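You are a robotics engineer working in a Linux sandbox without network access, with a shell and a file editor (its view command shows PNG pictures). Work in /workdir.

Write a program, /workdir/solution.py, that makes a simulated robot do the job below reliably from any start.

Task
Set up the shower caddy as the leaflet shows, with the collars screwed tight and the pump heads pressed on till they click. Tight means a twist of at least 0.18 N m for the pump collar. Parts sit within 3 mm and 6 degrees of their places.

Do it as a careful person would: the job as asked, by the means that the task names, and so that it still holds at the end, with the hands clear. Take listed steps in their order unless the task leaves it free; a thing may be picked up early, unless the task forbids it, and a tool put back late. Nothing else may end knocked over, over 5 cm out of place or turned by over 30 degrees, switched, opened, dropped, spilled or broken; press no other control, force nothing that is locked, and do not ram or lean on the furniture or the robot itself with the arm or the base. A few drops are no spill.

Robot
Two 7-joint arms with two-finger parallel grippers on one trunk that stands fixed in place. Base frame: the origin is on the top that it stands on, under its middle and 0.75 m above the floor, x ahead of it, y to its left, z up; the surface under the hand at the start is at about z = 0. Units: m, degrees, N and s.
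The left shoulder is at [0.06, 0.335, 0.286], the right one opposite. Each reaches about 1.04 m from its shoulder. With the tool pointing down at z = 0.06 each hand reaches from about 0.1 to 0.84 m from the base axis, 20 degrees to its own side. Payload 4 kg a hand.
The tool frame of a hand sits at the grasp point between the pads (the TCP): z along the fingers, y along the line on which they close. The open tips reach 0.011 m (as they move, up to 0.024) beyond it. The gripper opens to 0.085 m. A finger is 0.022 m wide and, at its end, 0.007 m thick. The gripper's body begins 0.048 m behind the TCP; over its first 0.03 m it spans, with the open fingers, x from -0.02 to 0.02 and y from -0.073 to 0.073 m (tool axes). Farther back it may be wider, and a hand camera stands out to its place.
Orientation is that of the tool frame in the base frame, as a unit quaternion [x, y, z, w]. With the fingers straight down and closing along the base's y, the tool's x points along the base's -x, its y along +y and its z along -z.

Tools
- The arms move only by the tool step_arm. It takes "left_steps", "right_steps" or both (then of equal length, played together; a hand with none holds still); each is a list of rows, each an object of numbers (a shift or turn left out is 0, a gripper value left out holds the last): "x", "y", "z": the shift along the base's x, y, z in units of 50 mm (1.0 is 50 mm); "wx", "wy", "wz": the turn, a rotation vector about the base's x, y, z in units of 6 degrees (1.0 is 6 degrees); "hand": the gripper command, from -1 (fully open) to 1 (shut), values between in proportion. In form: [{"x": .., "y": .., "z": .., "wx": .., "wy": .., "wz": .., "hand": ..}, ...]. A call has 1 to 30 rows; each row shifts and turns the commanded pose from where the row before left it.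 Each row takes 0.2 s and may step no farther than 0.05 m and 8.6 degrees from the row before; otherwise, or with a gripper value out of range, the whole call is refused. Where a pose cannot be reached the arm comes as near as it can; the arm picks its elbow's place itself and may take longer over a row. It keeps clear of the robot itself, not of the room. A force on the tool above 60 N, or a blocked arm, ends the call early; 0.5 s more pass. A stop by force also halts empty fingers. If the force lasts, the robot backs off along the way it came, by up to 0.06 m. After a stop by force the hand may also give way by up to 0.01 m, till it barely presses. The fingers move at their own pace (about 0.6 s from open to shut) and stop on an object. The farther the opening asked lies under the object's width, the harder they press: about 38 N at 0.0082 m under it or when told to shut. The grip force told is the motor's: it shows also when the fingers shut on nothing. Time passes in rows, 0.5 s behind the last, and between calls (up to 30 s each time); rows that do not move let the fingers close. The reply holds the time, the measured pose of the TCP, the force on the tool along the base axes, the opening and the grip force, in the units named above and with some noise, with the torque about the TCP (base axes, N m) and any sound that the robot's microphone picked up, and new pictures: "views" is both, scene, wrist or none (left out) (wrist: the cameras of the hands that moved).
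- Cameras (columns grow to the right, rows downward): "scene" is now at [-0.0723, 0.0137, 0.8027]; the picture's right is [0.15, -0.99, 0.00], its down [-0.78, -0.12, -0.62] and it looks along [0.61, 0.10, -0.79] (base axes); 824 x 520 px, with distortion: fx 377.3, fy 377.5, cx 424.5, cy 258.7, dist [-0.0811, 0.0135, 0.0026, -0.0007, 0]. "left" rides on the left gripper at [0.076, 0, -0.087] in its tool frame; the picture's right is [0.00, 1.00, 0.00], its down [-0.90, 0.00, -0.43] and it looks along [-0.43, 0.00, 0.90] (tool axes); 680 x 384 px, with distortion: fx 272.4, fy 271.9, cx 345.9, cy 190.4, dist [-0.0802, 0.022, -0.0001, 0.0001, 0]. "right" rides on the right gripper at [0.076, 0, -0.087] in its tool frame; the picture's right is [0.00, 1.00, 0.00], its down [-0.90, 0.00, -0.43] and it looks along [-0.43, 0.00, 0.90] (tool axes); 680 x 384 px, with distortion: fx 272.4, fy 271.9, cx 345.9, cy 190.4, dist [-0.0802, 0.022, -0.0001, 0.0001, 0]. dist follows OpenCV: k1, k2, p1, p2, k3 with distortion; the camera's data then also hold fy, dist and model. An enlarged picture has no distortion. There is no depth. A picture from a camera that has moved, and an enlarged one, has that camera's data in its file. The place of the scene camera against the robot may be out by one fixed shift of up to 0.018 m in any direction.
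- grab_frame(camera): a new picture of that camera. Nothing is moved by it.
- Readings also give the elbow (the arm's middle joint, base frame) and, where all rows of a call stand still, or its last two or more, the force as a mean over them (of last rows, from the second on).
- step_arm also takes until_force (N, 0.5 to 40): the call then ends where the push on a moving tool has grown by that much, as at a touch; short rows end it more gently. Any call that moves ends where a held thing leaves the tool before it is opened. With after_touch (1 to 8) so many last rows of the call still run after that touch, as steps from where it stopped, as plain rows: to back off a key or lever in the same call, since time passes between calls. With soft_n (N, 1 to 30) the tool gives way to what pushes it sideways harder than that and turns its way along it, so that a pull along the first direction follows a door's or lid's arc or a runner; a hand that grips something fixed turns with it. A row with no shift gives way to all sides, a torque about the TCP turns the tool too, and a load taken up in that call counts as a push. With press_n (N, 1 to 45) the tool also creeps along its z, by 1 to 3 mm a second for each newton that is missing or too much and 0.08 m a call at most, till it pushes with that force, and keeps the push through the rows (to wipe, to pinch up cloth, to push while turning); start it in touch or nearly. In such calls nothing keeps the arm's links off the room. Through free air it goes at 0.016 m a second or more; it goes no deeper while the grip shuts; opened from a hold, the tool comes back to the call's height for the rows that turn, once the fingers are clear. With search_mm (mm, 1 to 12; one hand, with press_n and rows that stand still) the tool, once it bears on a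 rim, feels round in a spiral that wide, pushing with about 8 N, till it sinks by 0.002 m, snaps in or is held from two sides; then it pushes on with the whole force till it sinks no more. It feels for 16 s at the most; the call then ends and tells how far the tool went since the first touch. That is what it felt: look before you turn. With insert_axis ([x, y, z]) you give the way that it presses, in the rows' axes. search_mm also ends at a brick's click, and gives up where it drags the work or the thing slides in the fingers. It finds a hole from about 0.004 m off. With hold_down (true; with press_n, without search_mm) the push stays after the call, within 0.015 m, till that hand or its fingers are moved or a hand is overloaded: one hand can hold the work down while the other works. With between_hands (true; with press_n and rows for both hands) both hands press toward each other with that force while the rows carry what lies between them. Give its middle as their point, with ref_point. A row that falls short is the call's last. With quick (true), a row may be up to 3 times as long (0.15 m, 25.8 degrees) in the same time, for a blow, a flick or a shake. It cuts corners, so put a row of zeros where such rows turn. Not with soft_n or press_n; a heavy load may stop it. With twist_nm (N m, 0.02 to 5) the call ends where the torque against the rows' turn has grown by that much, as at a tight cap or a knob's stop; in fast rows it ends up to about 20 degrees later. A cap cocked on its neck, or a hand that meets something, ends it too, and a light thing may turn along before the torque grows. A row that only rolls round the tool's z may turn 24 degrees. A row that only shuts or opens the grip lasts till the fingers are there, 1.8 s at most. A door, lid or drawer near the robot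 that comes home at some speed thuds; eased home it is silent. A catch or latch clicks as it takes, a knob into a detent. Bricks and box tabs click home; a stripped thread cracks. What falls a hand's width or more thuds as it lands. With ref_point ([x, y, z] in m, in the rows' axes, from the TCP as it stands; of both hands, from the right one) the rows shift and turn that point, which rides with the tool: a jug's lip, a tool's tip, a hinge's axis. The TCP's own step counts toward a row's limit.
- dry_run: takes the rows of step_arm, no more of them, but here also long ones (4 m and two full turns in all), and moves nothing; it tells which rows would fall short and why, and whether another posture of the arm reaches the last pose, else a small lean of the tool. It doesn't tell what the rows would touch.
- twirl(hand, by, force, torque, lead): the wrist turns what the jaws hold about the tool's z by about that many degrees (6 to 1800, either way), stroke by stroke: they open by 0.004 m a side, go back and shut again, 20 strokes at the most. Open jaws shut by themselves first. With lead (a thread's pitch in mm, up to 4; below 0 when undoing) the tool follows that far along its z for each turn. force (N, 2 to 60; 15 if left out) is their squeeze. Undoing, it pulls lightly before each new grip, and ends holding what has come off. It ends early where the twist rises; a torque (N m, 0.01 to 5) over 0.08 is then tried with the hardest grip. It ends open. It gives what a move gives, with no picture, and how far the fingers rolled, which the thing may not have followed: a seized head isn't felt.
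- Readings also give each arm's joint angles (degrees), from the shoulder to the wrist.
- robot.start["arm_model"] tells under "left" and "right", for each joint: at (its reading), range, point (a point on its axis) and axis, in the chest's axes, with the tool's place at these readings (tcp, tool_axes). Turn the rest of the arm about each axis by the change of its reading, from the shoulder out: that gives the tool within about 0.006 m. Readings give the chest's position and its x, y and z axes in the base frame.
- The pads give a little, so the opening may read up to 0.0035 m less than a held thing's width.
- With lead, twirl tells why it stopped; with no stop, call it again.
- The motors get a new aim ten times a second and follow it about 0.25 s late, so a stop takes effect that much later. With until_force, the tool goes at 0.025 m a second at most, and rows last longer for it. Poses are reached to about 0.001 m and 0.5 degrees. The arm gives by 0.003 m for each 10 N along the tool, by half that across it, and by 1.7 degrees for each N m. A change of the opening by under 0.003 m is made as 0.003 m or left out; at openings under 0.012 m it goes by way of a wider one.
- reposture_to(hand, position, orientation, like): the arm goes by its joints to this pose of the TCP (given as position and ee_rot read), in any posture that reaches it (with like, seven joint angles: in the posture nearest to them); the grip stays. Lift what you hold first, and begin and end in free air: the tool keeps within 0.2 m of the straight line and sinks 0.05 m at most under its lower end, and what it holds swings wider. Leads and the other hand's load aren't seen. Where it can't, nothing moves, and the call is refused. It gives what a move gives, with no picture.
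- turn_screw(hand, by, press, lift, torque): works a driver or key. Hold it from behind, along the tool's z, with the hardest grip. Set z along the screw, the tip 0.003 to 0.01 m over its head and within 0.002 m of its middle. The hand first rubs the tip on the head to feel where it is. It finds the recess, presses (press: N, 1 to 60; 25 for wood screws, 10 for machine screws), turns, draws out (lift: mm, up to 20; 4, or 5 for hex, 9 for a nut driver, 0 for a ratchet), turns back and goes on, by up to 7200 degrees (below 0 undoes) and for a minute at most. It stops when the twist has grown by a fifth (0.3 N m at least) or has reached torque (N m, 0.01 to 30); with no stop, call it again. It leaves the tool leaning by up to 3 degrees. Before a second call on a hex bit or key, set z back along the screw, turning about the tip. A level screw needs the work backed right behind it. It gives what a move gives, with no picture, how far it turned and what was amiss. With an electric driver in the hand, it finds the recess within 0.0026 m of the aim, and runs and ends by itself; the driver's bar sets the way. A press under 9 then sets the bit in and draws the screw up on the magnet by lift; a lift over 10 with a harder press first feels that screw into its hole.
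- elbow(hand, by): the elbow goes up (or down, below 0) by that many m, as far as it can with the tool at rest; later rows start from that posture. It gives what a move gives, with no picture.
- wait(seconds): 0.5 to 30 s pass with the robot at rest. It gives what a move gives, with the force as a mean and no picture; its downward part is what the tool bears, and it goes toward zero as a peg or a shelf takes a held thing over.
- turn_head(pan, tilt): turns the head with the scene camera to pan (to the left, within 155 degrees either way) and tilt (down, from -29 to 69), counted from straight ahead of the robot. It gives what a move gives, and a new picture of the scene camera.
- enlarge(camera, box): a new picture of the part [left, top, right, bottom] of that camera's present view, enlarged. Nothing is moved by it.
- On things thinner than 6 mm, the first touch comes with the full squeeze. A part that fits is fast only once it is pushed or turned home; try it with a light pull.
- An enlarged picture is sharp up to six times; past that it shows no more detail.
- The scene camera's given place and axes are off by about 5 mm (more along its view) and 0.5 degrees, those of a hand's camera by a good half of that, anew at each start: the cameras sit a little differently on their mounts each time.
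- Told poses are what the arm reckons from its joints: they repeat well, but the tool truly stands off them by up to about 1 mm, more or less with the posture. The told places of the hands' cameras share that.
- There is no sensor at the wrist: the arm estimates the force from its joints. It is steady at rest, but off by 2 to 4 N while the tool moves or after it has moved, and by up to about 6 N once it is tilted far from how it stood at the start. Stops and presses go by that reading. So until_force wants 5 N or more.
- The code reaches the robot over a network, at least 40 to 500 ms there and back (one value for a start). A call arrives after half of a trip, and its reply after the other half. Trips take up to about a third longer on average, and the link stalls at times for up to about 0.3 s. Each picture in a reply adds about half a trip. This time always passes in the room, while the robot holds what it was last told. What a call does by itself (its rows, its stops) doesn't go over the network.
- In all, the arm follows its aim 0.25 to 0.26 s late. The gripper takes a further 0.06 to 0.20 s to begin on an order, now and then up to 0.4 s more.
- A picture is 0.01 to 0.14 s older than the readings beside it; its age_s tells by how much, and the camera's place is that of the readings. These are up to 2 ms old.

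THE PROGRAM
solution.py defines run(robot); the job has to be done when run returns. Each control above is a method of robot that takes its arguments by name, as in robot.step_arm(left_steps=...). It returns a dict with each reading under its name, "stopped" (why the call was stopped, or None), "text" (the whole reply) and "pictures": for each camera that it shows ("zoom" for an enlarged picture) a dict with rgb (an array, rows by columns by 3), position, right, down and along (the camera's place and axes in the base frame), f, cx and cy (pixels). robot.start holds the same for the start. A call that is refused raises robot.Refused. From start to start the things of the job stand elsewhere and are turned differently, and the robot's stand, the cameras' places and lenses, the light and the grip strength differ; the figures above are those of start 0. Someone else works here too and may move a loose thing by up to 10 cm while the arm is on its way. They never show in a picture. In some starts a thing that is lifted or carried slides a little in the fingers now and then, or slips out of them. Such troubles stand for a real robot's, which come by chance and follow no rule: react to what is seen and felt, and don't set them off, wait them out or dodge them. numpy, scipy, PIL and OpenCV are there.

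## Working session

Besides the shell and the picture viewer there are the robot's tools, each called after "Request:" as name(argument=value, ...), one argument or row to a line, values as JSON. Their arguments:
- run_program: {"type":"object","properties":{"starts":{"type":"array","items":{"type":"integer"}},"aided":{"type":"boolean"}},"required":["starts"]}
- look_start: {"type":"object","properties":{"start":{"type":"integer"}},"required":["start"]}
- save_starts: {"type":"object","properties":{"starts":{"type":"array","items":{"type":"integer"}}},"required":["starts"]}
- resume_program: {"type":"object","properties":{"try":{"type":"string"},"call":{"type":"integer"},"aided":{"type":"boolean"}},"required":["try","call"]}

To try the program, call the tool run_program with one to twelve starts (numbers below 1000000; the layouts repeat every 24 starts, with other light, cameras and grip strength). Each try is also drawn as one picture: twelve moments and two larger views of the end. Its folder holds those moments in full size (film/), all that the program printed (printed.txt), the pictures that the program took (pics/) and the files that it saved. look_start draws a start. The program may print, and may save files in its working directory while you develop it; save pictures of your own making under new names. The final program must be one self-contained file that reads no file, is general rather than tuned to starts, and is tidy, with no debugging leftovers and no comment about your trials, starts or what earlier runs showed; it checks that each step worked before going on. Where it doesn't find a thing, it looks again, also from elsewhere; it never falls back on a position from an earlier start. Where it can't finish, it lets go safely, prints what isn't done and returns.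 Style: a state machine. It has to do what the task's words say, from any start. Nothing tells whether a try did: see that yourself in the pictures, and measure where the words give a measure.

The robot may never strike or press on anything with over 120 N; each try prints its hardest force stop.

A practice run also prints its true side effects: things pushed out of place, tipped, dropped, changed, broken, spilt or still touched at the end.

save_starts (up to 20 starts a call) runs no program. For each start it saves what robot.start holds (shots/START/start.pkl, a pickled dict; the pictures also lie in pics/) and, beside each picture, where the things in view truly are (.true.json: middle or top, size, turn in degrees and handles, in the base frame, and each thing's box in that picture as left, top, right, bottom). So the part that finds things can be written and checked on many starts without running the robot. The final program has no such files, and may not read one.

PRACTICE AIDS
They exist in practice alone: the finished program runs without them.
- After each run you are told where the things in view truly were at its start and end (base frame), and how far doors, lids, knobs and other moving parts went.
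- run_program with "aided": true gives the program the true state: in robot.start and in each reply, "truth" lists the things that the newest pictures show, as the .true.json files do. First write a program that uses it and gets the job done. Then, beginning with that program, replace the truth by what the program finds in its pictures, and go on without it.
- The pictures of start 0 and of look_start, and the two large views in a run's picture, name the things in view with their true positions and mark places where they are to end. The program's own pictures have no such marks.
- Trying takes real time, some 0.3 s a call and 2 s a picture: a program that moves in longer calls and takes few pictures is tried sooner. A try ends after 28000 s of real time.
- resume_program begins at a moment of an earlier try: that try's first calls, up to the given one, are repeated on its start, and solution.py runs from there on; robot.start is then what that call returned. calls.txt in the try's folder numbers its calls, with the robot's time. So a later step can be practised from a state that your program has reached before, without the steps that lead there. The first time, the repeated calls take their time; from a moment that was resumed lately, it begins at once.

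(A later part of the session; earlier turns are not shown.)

```bash
cd /workdir && cat src/g_world.py
```

```text
# -------------------------------------------------- what is known of the table

CEILING = Solids(frame((0.5, 0, 0.135)), (0.9, 0.9, 0.135), [False])  # over all things, till the tall ones are known
MEMORY = 22  # how many pictures a search keeps


def levelled(pose, height):
    return frame(np.r_[pose[:2, 3], height], turn(Z, heading(pose[:3, 0])))


class World:
    """The things on the table, and the ways and looks that keep them known."""

    def __init__(self, rig, parts):
        self.rig, self.parts = rig, parts
        self.caddy = Thing("caddy", caddy_shape(), UPRIGHT)
        self.rack = Thing("rack", rack_shape(), UPRIGHT)
        self.tray = Thing("tray", tray_shape(stocked=True), UPRIGHT)
        self.leaflet = Thing("leaflet", leaflet_shape(), np.array([np.eye(3), turn(Y, -99.5)]))
        self.tub = Thing("tub", tub_shape(), UPRIGHT)
        self.fixtures = [self.caddy, self.rack, self.tray, self.leaflet, self.tub]
        self.placed = []  # the parts that ride with the caddy
        self.views = []  # pictures taken since anything was last moved
        self.unknown, self.table = CEILING, None
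        self.first_view = None  # the scene before anything was touched

    def others(self, *things):
        return [thing for thing in self.fixtures + self.parts if thing.pose is not None and thing not in things]

    def obstacles(self, *without):
        return solids_of(self.others(*without)) + self.unknown + self.rig.body

    def space(self, arm, *without):
        """The room that an arm has once the other is parked."""
        other = self.rig.other(arm)
        return Space(arm, self.obstacles(*without) + other.solids_at(other.home))

    def move_caddy(self, pose):
        for part in self.placed:
            part.pose = pose @ inverse(self.caddy.pose) @ part.pose
        self.caddy.pose = pose

    def park(self, arm):
        if arm.parked:
            return
        if not self.travel(arm, arm.home, tries=200):
            if arm.load or arm.feel(raised(arm.tool, max(0.38 - arm.tool[2, 3], MM)), Z):
                raise Setback(f"the {arm.name} arm has no clear way back")
            arm.reposture(arm.home)
        elif np.abs(arm.joints - arm.kinematics.solve(arm.home)[0]).max() > 25:
            with contextlib.suppress(arm.robot.Refused):
                arm.reposture(arm.home)

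    def park_both(self):
        for arm in sorted(self.rig.arms, key=lambda arm: (bool(arm.load), arm.tool[2, 3])):
            self.park(arm)

    def travel(self, arm, goal, opening=None, tries=40):
        """Go to a pose round all known things; the other arm parks if it is idle. False if there is no way."""
        other = self.rig.other(arm)
        if goal is not arm.home and not other.load:
            self.park(other)
        arm.raise_elbow()
        load = apply(arm.hold, arm.load.shape.cloud) if arm.load else np.zeros((0, 3))
        space = Space(arm, self.obstacles(arm.load) + other.solids)
        route = plan_route(space, arm.tool, arm.joints, goal, opening or arm.opening, load, tries)
        if route:
            arm.follow(route.poses, opening)
        return bool(route)

    def look(self, middle, radius, distance, slants, arms=None, probes=None, variety=0.0, ignore=()):
        """Add a picture of a place from a new side."""
        probes = dome(middle, 0.4 * radius) if probes is None else probes
        taken = [view.pose for view in self.views if norm(view.eye - middle) < 1.3 * distance
                 and view.contains(view.project(probes)[0]).mean() > 0.7]
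        hiders = solids_of(self.others(*ignore)) + self.rig.body
        options = (viewpoints(arm, self.space(arm, arm.load), hiders, middle, probes, distance, slants, taken, variety)
                   for arm in arms or [arm for arm in self.rig.arms if arm.load] or self.rig.arms)
        for _, arm, tool in itertools.islice(heapq.merge(*options, key=lambda option: option[0]), 8):
            if self.travel(arm, tool, None if arm.load else OPEN, tries=10):
                self.views.append(self.rig.shoot(arm, dome(middle, radius)))
                return

    def place_fixture(self, thing, views, count):
        finding = find(thing, views, self.others(thing), self.table, count)
        if finding is None:
            raise Setback(f"the {thing.name} is not to be seen")
        thing.pose = finding.pose

    def calibrate(self, views, hiders=Solids(), **options):
        flat = self.fixtures[:3]
        for thing, pose in zip(flat, calibrate([(t.shape, t.pose) for t in flat], views, hiders, **options)):
            thing.pose = pose

    def survey_fixtures(self):
        """Find the caddy, the boards and what else stands about, and correct the cameras' mounts by them."""
        rig, flat = self.rig, self.fixtures[:3]
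        for thing in self.fixtures:
            thing.pose = None
        self.views, overview = [], rig.overview()
        rig.scene.balance([overview])
        self.table = Table(overview)
        for thing in flat:
            self.place_fixture(thing, [overview], 5)
        rough = [thing.middle * (1, 1, 0) + 0.03 * Z for thing in flat]
        first_guess, glances = self.caddy.pose, [rig.glance(dome(place, 0.19)) for place in rough]
        for arm, board in zip(rig.arms, sorted(rough[1:], key=lambda place: -place[1])):
            for place, slants in ((rough[0], (3, 12, 22)), (board, (3, 12, 22)), (board, (25, 33)), (board, (25, 33))):
                self.look(place, 0.17, 0.48, slants, [arm], ignore=flat)
            arm.camera.balance([view for view in self.views if view.camera is arm.camera])
        for thing in flat:
            thing.pose = None
        for thing in flat:
            self.place_fixture(thing, self.views, 4)
        self.calibrate(self.views)
        rig.scene.mount[:3, 3] += overview.told[:3, :3].T @ (self.caddy.pose - first_guess)[:3, 3]
        self.calibrate(self.views + [overview], reaches=(16, 12, 8, 5, 3))
        self.views += glances
        self.calibrate(self.views)
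        self.table, self.first_view = Table(overview), overview
        for thing in (self.leaflet, self.tub):
            self.place_fixture(thing, self.views + [overview], 8)
        self.unknown = Solids(frame((0.5, 0, 0.08)), (0.9, 0.9, 0.08), [False])
        for arm in rig.arms[::-1]:
            for _ in range(3):
                self.look(self.caddy.middle, 0.17, 0.32, (10, 22, 33), [arm], variety=3, ignore=flat)
        self.calibrate(self.views)
        self.tray.shape = tray_shape()

    def survey_parts(self):
        """Note where the parts are: those with holders by their holders, the others by their looks."""
        holders = {"tube": [self.rack.pose @ at(0, y, 116) for y in (-75, 0, 75)],
                   "head": [self.rack.pose @ at(125, y, 22) for y in (-75, 0, 75)]}
        slots = [self.tray.pose @ at(0, y, 4, 90) for y in (-75, 0, 75)]
        for part in self.parts:
            if part.name in holders:
                part.pose, part.sure = holders[part.name].pop(), True
            elif part.name.endswith("plate"):
                around = Surroundings(part.shape, self.others())
                findings = [Search(part, self.views, around, apply(slot, part.shape.middle), 0.005).judge(slot)
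                            for slot in slots]
                part.pose, part.sure = max(findings, key=lambda finding: finding.colour).pose, True
        for part in sorted(self.parts, key=lambda part: (part.name == "collar", -part.shape.radius)):
            if part.pose is None:
                self.note(part, find(part, self.views, self.others(), self.table, 6 if part.name == "collar" else 3))
        self.unknown = Solids()
        self.first_view.robot += solids_of(self.parts)  # these hide what lay behind them
        for arm in self.rig.arms:
            for x in (-80, 100):
                self.look(apply(self.caddy.pose, np.array([x, 0, CADDY_TOP]) * MM), 0.11, 0.2, (10, 22, 33), [arm],
                          variety=3, ignore=[self.caddy])
        self.calibrate(self.views, solids_of(self.others(*self.fixtures[:3])), reaches=(3, 2, 1.5, 1.5))

    def review(self):
        """Start afresh with the scene camera's pictures of the caddy and the boards, the arms out of the way."""
        self.park_both()
        self.views = [self.rig.glance(dome(thing.middle, 0.19)) for thing in self.fixtures[:3]]
        self.track_caddy(self.views)

    def track_caddy(self, views):
        """Follow the caddy's small shifts. It counts as having slid farther only where that fits clearly better."""
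        caddy = self.caddy
        near = self.sight(caddy, views, (1.5, 1.5, 0.5, 0.1, 0.1, 0.5))
        far = self.sight(caddy, views, (5, 5, 0.5, 0.1, 0.1, 2), [near.pose @ at(x) for x in (-18, -12, -6, 6, 12, 18)])
        finding = far if far.support > near.support + 0.08 else near
        if finding.support < 0.3 and finding.seen > 0.03:
            self.relocate_caddy()
            raise Setback("the caddy is not where it was")
        self.move_caddy(levelled(finding.pose, 0))

    def relocate_caddy(self):
        """Find the caddy anew, with all that it holds."""
        self.views, riders = [], [self.caddy, *self.placed]
        self.unknown = Solids(frame(self.caddy.middle), (0.27, 0.27, 0.16), [True])
        try:
            for slants in ((3, 12, 22), (22, 33), (22, 33)):
                self.look(self.caddy.middle, 0.27, 0.45, slants, ignore=riders)
        finally:
            self.unknown = Solids()
        finding = find(self.caddy, self.views, self.others(*riders), self.table, 4)
        if finding is None or finding.support < 0.2:
            raise Setback("the caddy is not to be seen")
        self.move_caddy(levelled(finding.pose, 0))

    def note(self, part, finding):
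        plausible = finding is not None and finding.plausible
        part.pose = finding.pose if plausible else None
        part.sure = plausible and finding.support > SURE

    def examine(self, part):
        """Look at a supposed part closely from two sides, and from a third if need be, and find its pose anew."""
        middle, radius, poses = part.middle, part.shape.radius, [part.pose]
        self.look(middle, 1.3 * radius + 0.015, 0.22 + radius, (3, 12, 22, 33), ignore=[part])
        for slants in ((22, 33, 45), (22, 33, 45, 55)):
            self.look(middle, 1.3 * radius + 0.015, 0.22 + radius, slants, ignore=[part])
            self.views.append(self.rig.glance(dome(middle, 1.3 * radius)))
            search = Search(part, self.views, Surroundings(part.shape, self.others(part)), middle, max(0.25 * radius, 0.008))
            poses += [search.best(known).pose for known in (poses[-1:], [], [])]
            finding = max(map(search.polished, poses), key=lambda finding: finding.merit)
            if not finding.plausible or finding.support > SURE + 0.13:
                break
            poses = [finding.pose]
        self.note(part, finding)

    def unseen(self, hints):
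        """Points of the table that no picture shows, with how likely a lost part is to lie at each."""
        grid = np.array(list(itertools.product(spaced(0.05, 1.0, 0.02), spaced(-0.8, 0.8, 0.02), [0.02, 0.045])))
        solids = solids_of(self.others()) + self.rig.body
        grid = grid[(self.table.inset(grid) > 0) & (solids.distances(grid).min(0) > 0.005)]
        worth = np.max([np.exp(-norm((grid - hint)[:, :2]) / 0.12) for hint in hints], 0)
        for view in self.views:
            pixels, depths = view.project(grid)
            shown = view.contains(pixels, 10) & (view.focal[0] / depths > 600)
            shown[shown] = ~(solids + view.robot).hide(view.eye, grid[shown])
            worth[shown] *= 0.1
        return grid, worth

    def explore(self, hints):
        """Look at the likeliest stretch of the table that has not been seen."""
        grid, worth = self.unseen(hints)
        near = norm(grid[:, None] - grid[np.argsort(-worth)[:150]]) < 0.11
        best = near[:, (worth @ near).argmax()]
        probes = grid[RANDOM.choice(np.flatnonzero(best), 40, p=worth[best] / worth[best].sum())]
        self.look(probes.mean(0), 0.18, 0.38, (3, 15, 28, 42), probes=probes)
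        self.views = self.views[-MEMORY:] + [self.rig.glance(dome(probes.mean(0), 0.2))]

    def seek(self, part, seats):
        """Make sure of a missing or doubtful part: where it was, where it may have fallen, then where no one looked."""
        if part.pose is not None:
            self.examine(part)
            if part.sure:
                return True
        part.pose, rejected = None, []
        self.park_both()
        if part.last is None:
            hints, guesses, still = [self.rack.middle, self.tray.middle], [], nowhere
        else:
            hints, guesses = [part.last[:3, 3] * (1, 1, 0)], [part.last, *seats]
            still = unchanged(self.first_view, self.rig.overview(), solids_of(self.others()))
        self.views += [self.rig.glance(dome(hint, 0.2)) for hint in hints]

        def barred(points):
            return still(points) | (norm(points[:, None] - np.reshape(rejected, (-1, 3))) < 0.02).any(1)

        for _ in range(10):
            self.note(part, find(part, self.views, self.others(), self.table, 6, barred, guesses))
            if part.pose is not None:
                rejected.append(part.middle)
                self.examine(part)
                if part.sure:
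                    return True
            part.pose = None
            self.explore(hints)
        return False

    def sight(self, thing, views, doubt, starts=None, axes=None, reaches=(4, 2.5, 1.5, 1.2)):
        """The best fit of a thing to some pictures, starting from where it should be or from each of some poses."""
        shape, around = thing.shape, Surroundings(thing.shape, self.others(thing))
        trials = [(thing.pose, reaches[-2:])] + [(start, reaches) for start in ([thing.pose] if starts is None else starts)]
        poses = [refine(shape, start, views, around.solids, doubt, steps, axes) for start, steps in trials]
        (support, seen), pose = max(((edge_support(shape, pose, views, around.solids), pose) for pose in poses),
                                    key=lambda pair: pair[0])
        finding = Search(thing, views, around, apply(pose, shape.middle), 0.002).judge(pose)
        return replace(finding, support=support, seen=seen)

    def check_way_up(self, part, views):
        """Catch a part that has been taken for its likeness on its head."""
        if upset_odds(part.shape, part.pose, views, solids_of(self.others(part))) > UPSET:
            part.pose = part.pose @ part.shape.upset
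            for arm in self.rig.arms:
                if arm.load:
                    arm.hold = inverse(arm.tool) @ part.pose
            raise Setback("it is the other way up")

    def sight_load(self, arm, views, wobble):
        """Measure how the load sits in the fingers. It counts as having slid only where that fits clearly better."""
        part, axes, play = arm.load, arm.tool[:3, :3], (3, 0.4 + wobble / 10, 3, wobble, 5, wobble)
        firm = self.sight(part, views, np.full(6, 0.3), axes=axes, reaches=(2, 1.5, 1.2))
        slides = np.array([(x, 0, z, 0, tilt, 0) for x, z, tilt in itertools.product((-6, 0, 6), (0, 5, 10, 16), (-8, 0, 8))])
        slides = slides + RANDOM.normal(size=slides.shape) * (0, 0, 0, wobble, 0, wobble / 2)
        pad = at(z=tip_reach(arm.opening) / MM - 8)
        starts = arm.tool @ nudged(pad, slides * np.repeat([MM, np.radians(1)], 3)) @ inverse(pad) @ arm.hold
        loose = self.sight(part, views, play, [part.pose, *starts], axes)
        loose = self.sight(part, views, play, [loose.pose], axes, (2, 1.5, 1.2))
        finding = loose if loose.support > firm.support + 0.06 else firm
        part.pose, arm.hold = finding.pose, inverse(arm.tool) @ finding.pose
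        if finding.support > SURE:
            self.check_way_up(part, views)
        return finding
```

```bash
cd /workdir && sed -n 1,260p src/h_job.py
```

```text
# -------------------------------------------------------------------- the job

POCKET_FLOOR = 8.0
THREAD = 9.2 * MM  # how far a collar sinks as it is screwed on
CLICK = 4.5 * MM  # how far a pump head sinks as it clicks on
TWIST = 0.33  # N m: well over what counts as tight
TRIES = 12  # setbacks that one step may have


class State(enum.Enum):
    SURVEY = enum.auto()  # find everything and correct the cameras
    CHOOSE = enum.auto()  # turn to the leaflet's next step
    FIND = enum.auto()  # make sure of a part for it
    PLAN = enum.auto()  # pick arm, grip and way
    DRAG = enum.auto()  # slide a part that no hand can take
    APPROACH = enum.auto()  # go to the part and see that it is there
    GRASP = enum.auto()
    CARRY = enum.auto()
    OFFER = enum.auto()  # hold the part out for the other hand
    ALIGN = enum.auto()  # measure the part in the fingers against its seat
    LOWER = enum.auto()
    RELEASE = enum.auto()
    CHECK = enum.auto()  # see that the part sits
    TIGHTEN = enum.auto()  # a collar
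    PRESS = enum.auto()  # a pump head, till it clicks
    TURN = enum.auto()  # a pump head, till its nozzle points to the slots
    SET_DOWN = enum.auto()  # put a part on the table, to take it anew or to have it out of the way
    RECOVER = enum.auto()  # see what the hands still hold
    TAKE_STOCK = enum.auto()  # see what a mishap has moved, and where to
    INSPECT = enum.auto()  # look over the whole caddy
    FINISH = enum.auto()
    DONE = enum.auto()


@dataclass(eq=False)
class Step:
    """One line of the leaflet, for one part."""
    kind: Kind
    seat: np.ndarray  # in the caddy's frame
    entry: float  # from this far above the place where it is let go, the part goes straight down
    slack: float  # it has gone in once it is this near to that place
    guide: "Step" = None  # the earlier step whose part it has to meet
    drop: float = 0.0  # how far above its seat it is let go
    fastening: State = None  # what brings it down from there, if it does not fall by itself
    part: Thing = None  # once one sits there
    fast: bool = False  # screwed tight or clicked on
    done: bool = False
    tries: int = 0

    @property
    def rest(self):
        """Where its part should be once it is let go, in the caddy's frame."""
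        return raised(self.seat, self.drop if self.fastening and not self.fast else 0)


def leaflet_steps():
    kinds = make_kinds()
    bottles = [Step(kinds[colour + " bottle"], at(x, ROW_Y, POCKET_FLOOR), 0.031, 0.010)
               for colour, x in zip(ORDER, BOTTLE_X)]
    tubes = [Step(kinds["tube"], bottle.seat @ at(z=111.4), 0.108, 0.008, bottle) for bottle in bottles]
    collars = [Step(kinds["collar"], bottle.seat @ at(z=97.5), 0.048, 0.004, bottle, THREAD, State.TIGHTEN)
               for bottle in bottles]
    heads = [Step(kinds["head"], bottle.seat @ at(z=136.5, yaw=-90), 0.0145, 0.0035, bottle, CLICK, State.PRESS)
             for bottle in bottles]
    plates = [Step(kinds[colour + " plate"], at(x, SLOT_Y, 18), 0.016, 0.004, drop=0.005)
              for colour, x in zip(ORDER, BOTTLE_X)]
    dish = Step(kinds["dish"], at(DISH_X, 0, 22), 0.017, 0.004)
    grid = Step(kinds["grid"], dish.seat @ at(z=15), 0.016, 0.004, dish)
    soap = Step(kinds["soap"], grid.seat @ at(z=15), 0.012, 0.012)
    brush = Step(kinds["brush"], at(BRUSH_X, ROW_Y, POCKET_FLOOR), 0.031, 0.010)
    return bottles + tubes + collars + heads + plates + [dish, grid, soap, brush]


class Job:
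    """The state machine. Each state is the method of its name, which returns the next state or raises a Setback."""

    def __init__(self, robot):
        self.rig, self.steps = Rig(robot), leaflet_steps()
        self.world = World(self.rig, [Thing(step.kind.name, step.kind.shape) for step in self.steps])
        self.kinds, self.step = {step.kind.name: step.kind for step in self.steps}, self.steps[0]
        self.part = self.move = self.slide = None
        self.given = None  # the station at which a hand holds the part out
        self.target = None  # the pose at which the part is let go
        self.fumbles = 0  # setbacks since a part was last taken
        self.surveyed = self.inspected = self.disturbed = self.given_up = False

    @property
    def holder(self):
        return next((arm for arm in self.rig.arms if arm.load), None)

    @property
    def loose_parts(self):
        held = [arm.load for arm in self.rig.arms]
        return [part for part in self.world.parts if part not in self.world.placed and part not in held]

    @property
    def seat(self):
        return self.world.caddy.pose @ self.step.seat

    @property
    def resting_pose(self):
        return self.world.caddy.pose @ self.step.rest

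    def after(self, setback):
        """The state that follows a setback."""
        print(f"{self.step.kind.name}: {setback}")
        self.step.tries += 1
        self.fumbles += 1
        if self.step.tries > TRIES + 3:
            return State.DONE
        self.given_up, self.inspected = self.step.tries > TRIES, False
        self.disturbed |= isinstance(setback, Mishap) or self.step.tries % 3 == 0
        return State.RECOVER if self.surveyed else State.FINISH if self.given_up else State.SURVEY

    def survey(self):
        for arm in self.rig.arms:
            arm.straight(raised(arm.tool, 0.40 - arm.tool[2, 3]))
        for arm in self.rig.arms:
            arm.reposture(arm.home)
        self.world.survey_fixtures()
        self.world.survey_parts()
        self.surveyed = True
        return State.CHOOSE

    def choose(self):
        open_steps = [step for step in self.steps if not step.done]
        if not open_steps:
            return State.FINISH if self.inspected else State.INSPECT
        self.step = open_steps[0]
        return State.CHECK if self.step.part else State.FIND

    def seek(self, part):
        seats = [self.world.caddy.pose @ step.rest for step in self.steps if step.kind.name == part.name and not step.part]
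        return self.world.seek(part, seats)

    def find(self):
        step = self.step
        loose = [part for part in self.loose_parts if part.name == step.kind.name]
        if not any(part.sure for part in loose):
            if not self.seek(min(loose, key=lambda part: (part.pose is None, part.last is None))):
                raise Setback("it is not to be found")
        for part in loose:
            if part.sure and self.verdict(part.pose):
                step.part = part
                self.world.placed.append(part)
                return State.CHECK
        return State.PLAN

    def held_station(self):
        """The station at which the holding arm now is."""
        arm = self.holder
        return in_air(arm, Grip(inverse(arm.hold), arm.width, 0).measured(arm.load.shape), arm.tool)

    def moves_in_hand(self, poses, entry):
        """Plans that bring the held part to one of some poses."""
        take, part = self.held_station(), self.holder.load
        leaves = Stations(self.world.space(take.arm, part), [take.grip], poses, entry, 0.008)
        return [Plan(leave.cost, part, take.grip.tool, take, leave) for leave in leaves.each_pose()]

    def in_the_way(self):
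        """The loose parts that lie where the step's part has to go in."""
        step = self.step
        sweep = apply(raised(self.seat, np.linspace(0, step.drop + step.entry, 8)), step.kind.shape.cloud).reshape(-1, 3)
        return [part for part in self.loose_parts if part.sure and part.solids.distances(sweep).min() < 2 * MM]

    def plan(self):
        step, kind, arms, holder, blockers = self.step, self.step.kind, self.rig.arms, self.holder, self.in_the_way()
        if holder and (blockers or holder.load.name != kind.name):
            return State.SET_DOWN
        parts = [holder.load] if holder else blockers or [p for p in self.loose_parts if p.sure and p.name == kind.name]
        wanted = [part for part in parts if part.name == kind.name and len(blockers) < 2]
        goals, whim = raised(self.seat, step.drop) @ kind.symmetries, 0.3 * step.tries
        spaces = {part: {arm: self.world.space(arm, part) for arm in arms} for part in parts}
        takes, leaves = {}, {}
        for part, arm in itertools.product(parts, arms):
            takes[part, arm] = self.kinds[part.name].takes(spaces[part][arm], part.pose)
            leaves[part, arm] = Stations(spaces[part][arm], kind.grips, goals, step.entry, 0.008)

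        def each_take(part):
            return [self.held_station()] if holder else [take for arm in arms for take in takes[part, arm].each_grip()]

        def direct():
            if holder:
                return self.moves_in_hand(goals, step.entry)
            return heapq.merge(*(transfers(part, takes[part, arm], leaves[part, arm], whim, 0.3 * arm.parked)
                                 for part, arm in itertools.product(wanted, arms)))

        def by_both_hands():
            for part in wanted:
                last = [leave for arm in arms for leave in leaves[part, arm].each_grip()]
                yield from hand_overs(part, kind, each_take(part), last, spaces[part], whim)

        def by_the_table():
            yield from sorted(Plan(take.cost + whim * RANDOM.exponential(), part, inverse(part.pose) @ take.tool, take)
                              for part in parts if not holder for take in each_take(part))

        for move in itertools.chain(*(itertools.islice(way(), 25) for way in (direct, by_both_hands, by_the_table))):
            if rehearse(move, spaces[move.part]):
                self.move, self.part = move, move.part
                return State.CARRY if holder else State.APPROACH
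        if holder:
            return State.SET_DOWN
        for self.part in parts:
            self.slide = next(drags(self.part, self.kinds[self.part.name], spaces[self.part], self.world.table), None)
            if self.slide:
                return State.DRAG
        for part in parts:
            part.sure = False
        raise Setback("there is no way to move it")

    def confirm(self, arm):
        """See that the part is still where it was, and measure its pose."""
        part, world = self.part, self.world
        world.views = self.rig.stereo(arm, dome(part.middle, 1.2 * part.shape.radius + 0.01))
        flat = not self.holder and np.abs(part.pose[2, :3]).max() > 0.9999
        finding = world.sight(part, world.views, (2, 2, 0.3, 0.5, 0.5, 3) if flat else (2, 2, 1, 2, 2, 3), axes=np.eye(3))
        if finding.fits:
            part.pose = finding.pose
            world.check_way_up(part, world.views)
        elif not self.holder:
            part.lose()
            raise Mishap("it is not where it was")

    def drag(self):
        (arm, first, last), part = self.slide, self.part
        if not self.world.travel(arm, raised(first, 0.025), SHUT, tries=200):
            raise Setback("there is no way to it")
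        self.confirm(arm)
        part.sure, self.world.views = False, []
        if arm.feel(raised(first, -0.006), -Z):
            shift = (last - first)[:3, 3]
            arm.step(as_rows(arm.tool, paced(arm.tool, shifted(arm.tool, shift), stride=0.004)),
                     press_n=10, insert_axis=[0, 0, -1])
            part.pose = shifted(part.pose, (arm.tool - first)[:3, 3] * (1, 1, 0))
        arm.straight(raised(arm.tool, 0.028), 0.015)
        part.last = part.pose
        raise Mishap("it had to be slid along")

    def approach(self):
        move = self.move
        if not self.world.travel(move.arm, backed(self.part.pose @ move.grasp, move.take.back), move.take.opening, 200):
            raise Setback("there is no way to it")
        self.confirm(move.arm)
        return State.GRASP

    def grasp(self):
        move, part, giver = self.move, self.part, self.holder
        arm, take, tool = move.arm, move.take, part.pose @ move.grasp
        self.world.views = []
        met = arm.feel(tool, tool[:3, 2], force=8) and arm.error(tool) > 0.004
        if not met and not giver and take.grip.depth < 4 * MM:  # a flat thing: the fingertips go down to what it lies on
            arm.feel(raised(tool, -0.005), -Z)
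        if not met:
            arm.grip(0)
        if met or not -4.5 * MM < arm.width - take.grip.width < 2.5 * MM:
            arm.grip(take.opening)
            arm.straight(backed(tool, take.back), 0.015)
            part.sure = bool(giver)
```

```bash
cd /workdir && sed -n 261,520p src/h_job.py
```

```text
            raise Setback("the fingers met something on the way" if met else "the fingers missed it")
        planned = inverse(move.grasp)  # the pads centre the part and square it; the rest stays as it was
        arm.load, arm.hold = part, nudged(planned, difference(inverse(arm.tool) @ part.pose, planned) * (1, 0, 1, 0, 1, 0))
        arm.held_width, self.fumbles, self.inspected = arm.width, 0, False
        if giver:
            self.let_go(giver, self.given)
            self.world.park(giver)
        else:
            arm.straight(raised(arm.tool, take.rise), 0.015)
        return State.CARRY if move.leave else State.SET_DOWN

    def let_go(self, arm, station):
        arm.load = None
        arm.grip(station.opening)
        arm.straight(backed(arm.tool, station.back), 0.02)
        self.world.views = []

    def carry(self):
        move, arm = self.move, self.move.arm
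        if not self.world.travel(arm, raised(move.goal @ inverse(arm.hold), move.leave.rise), tries=200):
            raise Setback("there is no way to carry it")
        return State.OFFER if move.then else State.ALIGN

    def offer(self):
        arm, part = self.move.arm, self.part
        views = self.rig.stereo(arm, dome(part.middle, 1.2 * part.shape.radius + 0.01))
        self.world.sight_load(arm, views, self.step.kind.wobble)
        self.given, self.move = self.move.leave, self.move.then
        return State.APPROACH

    def align(self):
        arm, step, part, world = self.move.arm, self.step, self.part, self.world
        symmetry = inverse(raised(self.seat, step.drop)) @ self.move.goal
        for _ in range(3):
            views = self.rig.stereo(arm, np.vstack([apply(part.pose, part.shape.hull),
                                                    dome(apply(self.seat, part.shape.middle), part.shape.radius + 0.025)]))
            if world.sight_load(arm, views, step.kind.wobble).support < 0.25:
                raise Setback("it does not show in the fingers as it should")
            world.track_caddy(views[:1])
            seat = self.seat
            if step.guide:
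                guide = world.sight(step.guide.part, views[:1], (1, 1, 0.3, 0.1, 0.1, 0.5))
                seat = shifted(seat, (guide.pose - step.guide.part.pose)[:3, 3] * (1, 1, 0))
            self.target = raised(seat, step.drop) @ symmetry
            tool = self.target @ inverse(arm.hold)
            if arm.error(raised(tool, step.entry)) < 4 * MM:
                break
            space = world.space(arm, part)
            if space.room(raised(tool, np.linspace(0, step.entry, 4)), arm.width) < 0.3:
                raise Setback("it has slid too far in the fingers")
            arm.straight(raised(tool, step.entry), 0.01)
        return State.LOWER

    @property
    def height(self):
        """How far the held part still is above the place where it is let go."""
        return (self.part.pose - self.target)[2, 3]

    def lower(self):
        arm, step = self.move.arm, self.step
        tool, firm = self.target @ inverse(arm.hold), step.fastening is State.PRESS
        arm.heard = ""
        if not arm.feel(raised(tool, step.entry - 0.005), -Z):
            arm.feel(raised(tool, -0.003), -Z)
        if firm:
            arm.push_down(17, 1.6)
        stuck = self.height > step.slack
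        if stuck:
            arm.push_down(17 if firm else 10, 1, search_mm=4)
        if firm or stuck:
            arm.ease()
        arm.check_load()
        step.fast = firm and "snap" in arm.heard
        if self.height > step.slack and not step.fast:
            arm.straight(raised(arm.tool, step.entry - self.height), 0.015)
            raise Setback("it does not go in")
        return State.RELEASE

    def release(self):
        self.step.part = self.part
        self.world.placed.append(self.part)
        self.part.pose = self.resting_pose
        self.let_go(self.move.arm, self.move.leave)
        return State.CHECK

    def verdict(self, pose):
        """The state that follows if the step's part is at this pose; None if it is out of its place."""
        step, off = self.step, inverse(self.seat) @ pose
        if step.kind.sits(pose, self.seat) and (step.fast or not step.fastening):
            return State.CHOOSE
        leaning = angle_between(off[:3, 2], Z) > (14 if step.fastening is State.PRESS else 6)
        if not step.fastening or leaning or norm(off[:2, 3]) > 4 * MM or not -3 * MM < off[2, 3] < step.drop + 5 * MM:
            return None
        if step.fastening is State.PRESS and step.fast and abs(heading(off[:3, 0])) > 3:
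            return State.TURN
        return step.fastening

    def check(self):
        step, part, world = self.step, self.step.part, self.world
        part.pose = self.resting_pose
        middle, radius = part.middle, 1.2 * part.shape.radius + 0.02
        arm = min(self.rig.arms, key=lambda arm: norm(arm.tool[:3, 3] - middle))
        if norm(arm.tool[:3, 3] - middle) < 0.15:
            world.views.append(self.rig.shoot(arm, dome(middle, radius)))
        else:
            world.look(middle, radius, 0.25, (10, 22, 33, 45), ignore=[part])
        world.views.append(self.rig.glance(dome(middle, radius)))
        starts = [part.pose @ at(yaw=yaw) for yaw in (range(-24, 25, 6) if step.fastening is State.PRESS else [0])]
        finding = world.sight(part, world.views[-2:], (1.5, 1.5, 1.5, 3, 3, 3), starts)
        state = self.verdict(finding.pose) if finding.fits else None
        if state is (step.fastening if step.fastening and not step.fast else State.CHOOSE):
            part.pose = finding.pose
        else:
            world.examine(part)
            found, part.pose = part.pose, self.resting_pose
            world.track_caddy(world.views[-3:-1] + [self.rig.glance(dome(world.caddy.middle, 0.19))])
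            part.pose = found
            state = self.verdict(part.pose) if part.sure else None
        if state is not State.CHOOSE and (step.fast or any(other.guide is step and other.part for other in self.steps)):
            step.tries += 1
            if not state or step.tries > TRIES / 2:
                print(f"{part.name}: it can't be taken out again, but does not seem to sit quite right")
                state = State.CHOOSE
        if not state:
            world.placed.remove(part)
            part.last, step.part = self.resting_pose, None
            raise (Setback if part.sure else Mishap)("it does not sit in its place")
        if state is State.CHOOSE:
            part.pose, part.sure, step.done = self.seat, True, True
        return state

    def reach_over(self, place, depth, count, opening):
        """Bring the handier hand over a place, in one of count turns; gives it and its pose with the tips at depth."""
        tools = backed(place @ yawed(count) @ frame(rotation=DOWN), tip_reach(opening) - depth)
        options = [(cost + abs(arm.kinematics.solve(tool)[0][6]) / 100 + 3 * arm.error(tool), arm, tool)
                   for arm in self.rig.arms for tool, cost in zip(tools, posture_cost(arm.kinematics, tools))]
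        for _, arm, tool in sorted(options, key=lambda option: option[0])[:8]:
            if self.world.travel(arm, raised(tool, 0.05 if opening > SHUT else 0.02), opening):
                self.world.views, arm.heard = [], ""
                return arm, tool
        raise Setback("there is no way to get at it")

    def tighten(self):
        step, opening = self.step, 0.05
        arm, tool = self.reach_over(raised(self.seat, 0.012), 0, 24, opening)
        if not arm.feel(tool, -Z, force=8):
            for by in [-540] * step.fast + [720] * 3:  # one that is fast too high up is undone first
                text = arm.call("twirl", hand=arm.name, by=by, force=20, torque=TWIST, lead=3 if by > 0 else -3)["text"]
                step.fast = by > 0 and "rose to the torque" in text
                arm.grip(opening)
                if step.fast:
                    break
                arm.straight(frame(tool[:3, 3], arm.tool[:3, :3]))
        arm.straight(raised(arm.tool, 0.05), 0.015)
        if not step.fast:
            raise Setback("it does not get tight")
        return State.CHECK

    def press(self):
        step = self.step
        arm, tool = self.reach_over(raised(self.seat, HEAD_TOP + CLICK), 0, 12, SHUT)
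        if arm.feel(raised(tool, -CLICK - 0.003), -Z):
            for force in (30, 45, 45):
                if "snap" not in arm.heard:
                    arm.push_down(force, 2)
            step.fast = step.fast or "snap" in arm.heard or (tool - arm.tool)[2, 3] > CLICK - MM
            arm.ease()
        arm.step(as_rows(arm.tool, paced(arm.tool, raised(arm.tool, 0.01), stride=0.004)))
        arm.straight(raised(tool, 0.018), 0.01, opening=0.04)
        if not step.fast:
            raise Setback("it does not click")
        return State.CHECK

    def turn(self):
        yaw, opening = heading((inverse(self.seat) @ self.step.part.pose)[:3, 0]), 0.04
        arm, tool = self.reach_over(raised(self.seat, HEAD_TOP) @ at(yaw=yaw), 0.012, 2, opening)
        if not arm.feel(tool, -Z, force=8):
            arm.grip(0)
            arm.step(as_rows(arm.tool, paced(arm.tool, arm.tool @ at(yaw=yaw))) + [{}, {}])
            arm.grip(opening)
        arm.straight(raised(arm.tool, 0.025), 0.015)
        return State.CHECK

    def set_down(self):
        arm, part, world = self.holder, self.holder.load, self.world
        places = list(resting_places(part, world.table, world.obstacles(part)))
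        for fall, poses in itertools.product((0, 0.012, 0.03), places):
            for move in self.moves_in_hand(raised(poses, fall), 0.02)[:3]:
                if world.travel(arm, move.leave.above):
                    arm.feel(raised(move.leave.tool, -0.005), -Z)
                    self.let_go(arm, move.leave)
                    part.last, part.sure = part.pose, False
                    raise Mishap("it had to be put down")
        raise Setback("there is no place to put it down")

    def recover(self):
        for arm in self.rig.arms:
            if arm.load:
                arm.grip(0)
                if not arm.has_load:
                    arm.load.lose()
                    arm.load, self.disturbed = None, True
        if self.holder:
            self.world.park(self.rig.other(self.holder))
            if self.given_up or self.fumbles > 3:
                return State.SET_DOWN
        if self.given_up:
            return State.FINISH
        return State.TAKE_STOCK if self.disturbed else State.PLAN if self.holder else State.CHOOSE

    def doubt_placed_parts(self):
        """Reopen the steps whose parts the latest pictures do not show in their seats."""
        for step in self.steps:
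            if step.done:
                finding = self.world.sight(step.part, self.world.views, (1.5, 1.5, 1.5, 2, 2, 2))
                step.done = finding.seen < 0.3 or finding.fits and step.kind.sits(finding.pose, step.part.pose)

    def take_stock(self):
        world = self.world
        world.review()
        self.doubt_placed_parts()
        for part in self.loose_parts:
            finding = part.sure and world.sight(part, world.views, (2, 2, 1, 2, 2, 3))
            if finding and finding.seen > 0.3 and not finding.fits:
                part.last, part.sure = part.pose, False
        for part in sorted(self.loose_parts, key=lambda part: -part.shape.radius):
            if not part.sure and part.last is not None:
                self.seek(part)
        self.disturbed = False
        return State.PLAN if self.holder else State.CHOOSE

    def inspect(self):
        world = self.world
        world.views = []
        for _ in range(3):
            world.look(world.caddy.middle + 0.04 * Z, 0.19, 0.36, (22, 33, 45), ignore=[world.caddy, *world.placed])
        world.track_caddy(world.views)
        self.doubt_placed_parts()
        self.inspected = True
        return State.CHOOSE

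    def finish(self):
        self.world.park_both()
        return State.DONE


def run(robot):
    job, state = Job(robot), State.SURVEY
    while state is not State.DONE:
        try:
            state = getattr(job, state.name.lower())()
        except (Setback, robot.Refused, ValueError) as setback:
            state = job.after(setback)
    undone = [step.kind.name for step in job.steps if not step.done]
    print("not done: " + ", ".join(undone) if undone else "the caddy is set up")
```

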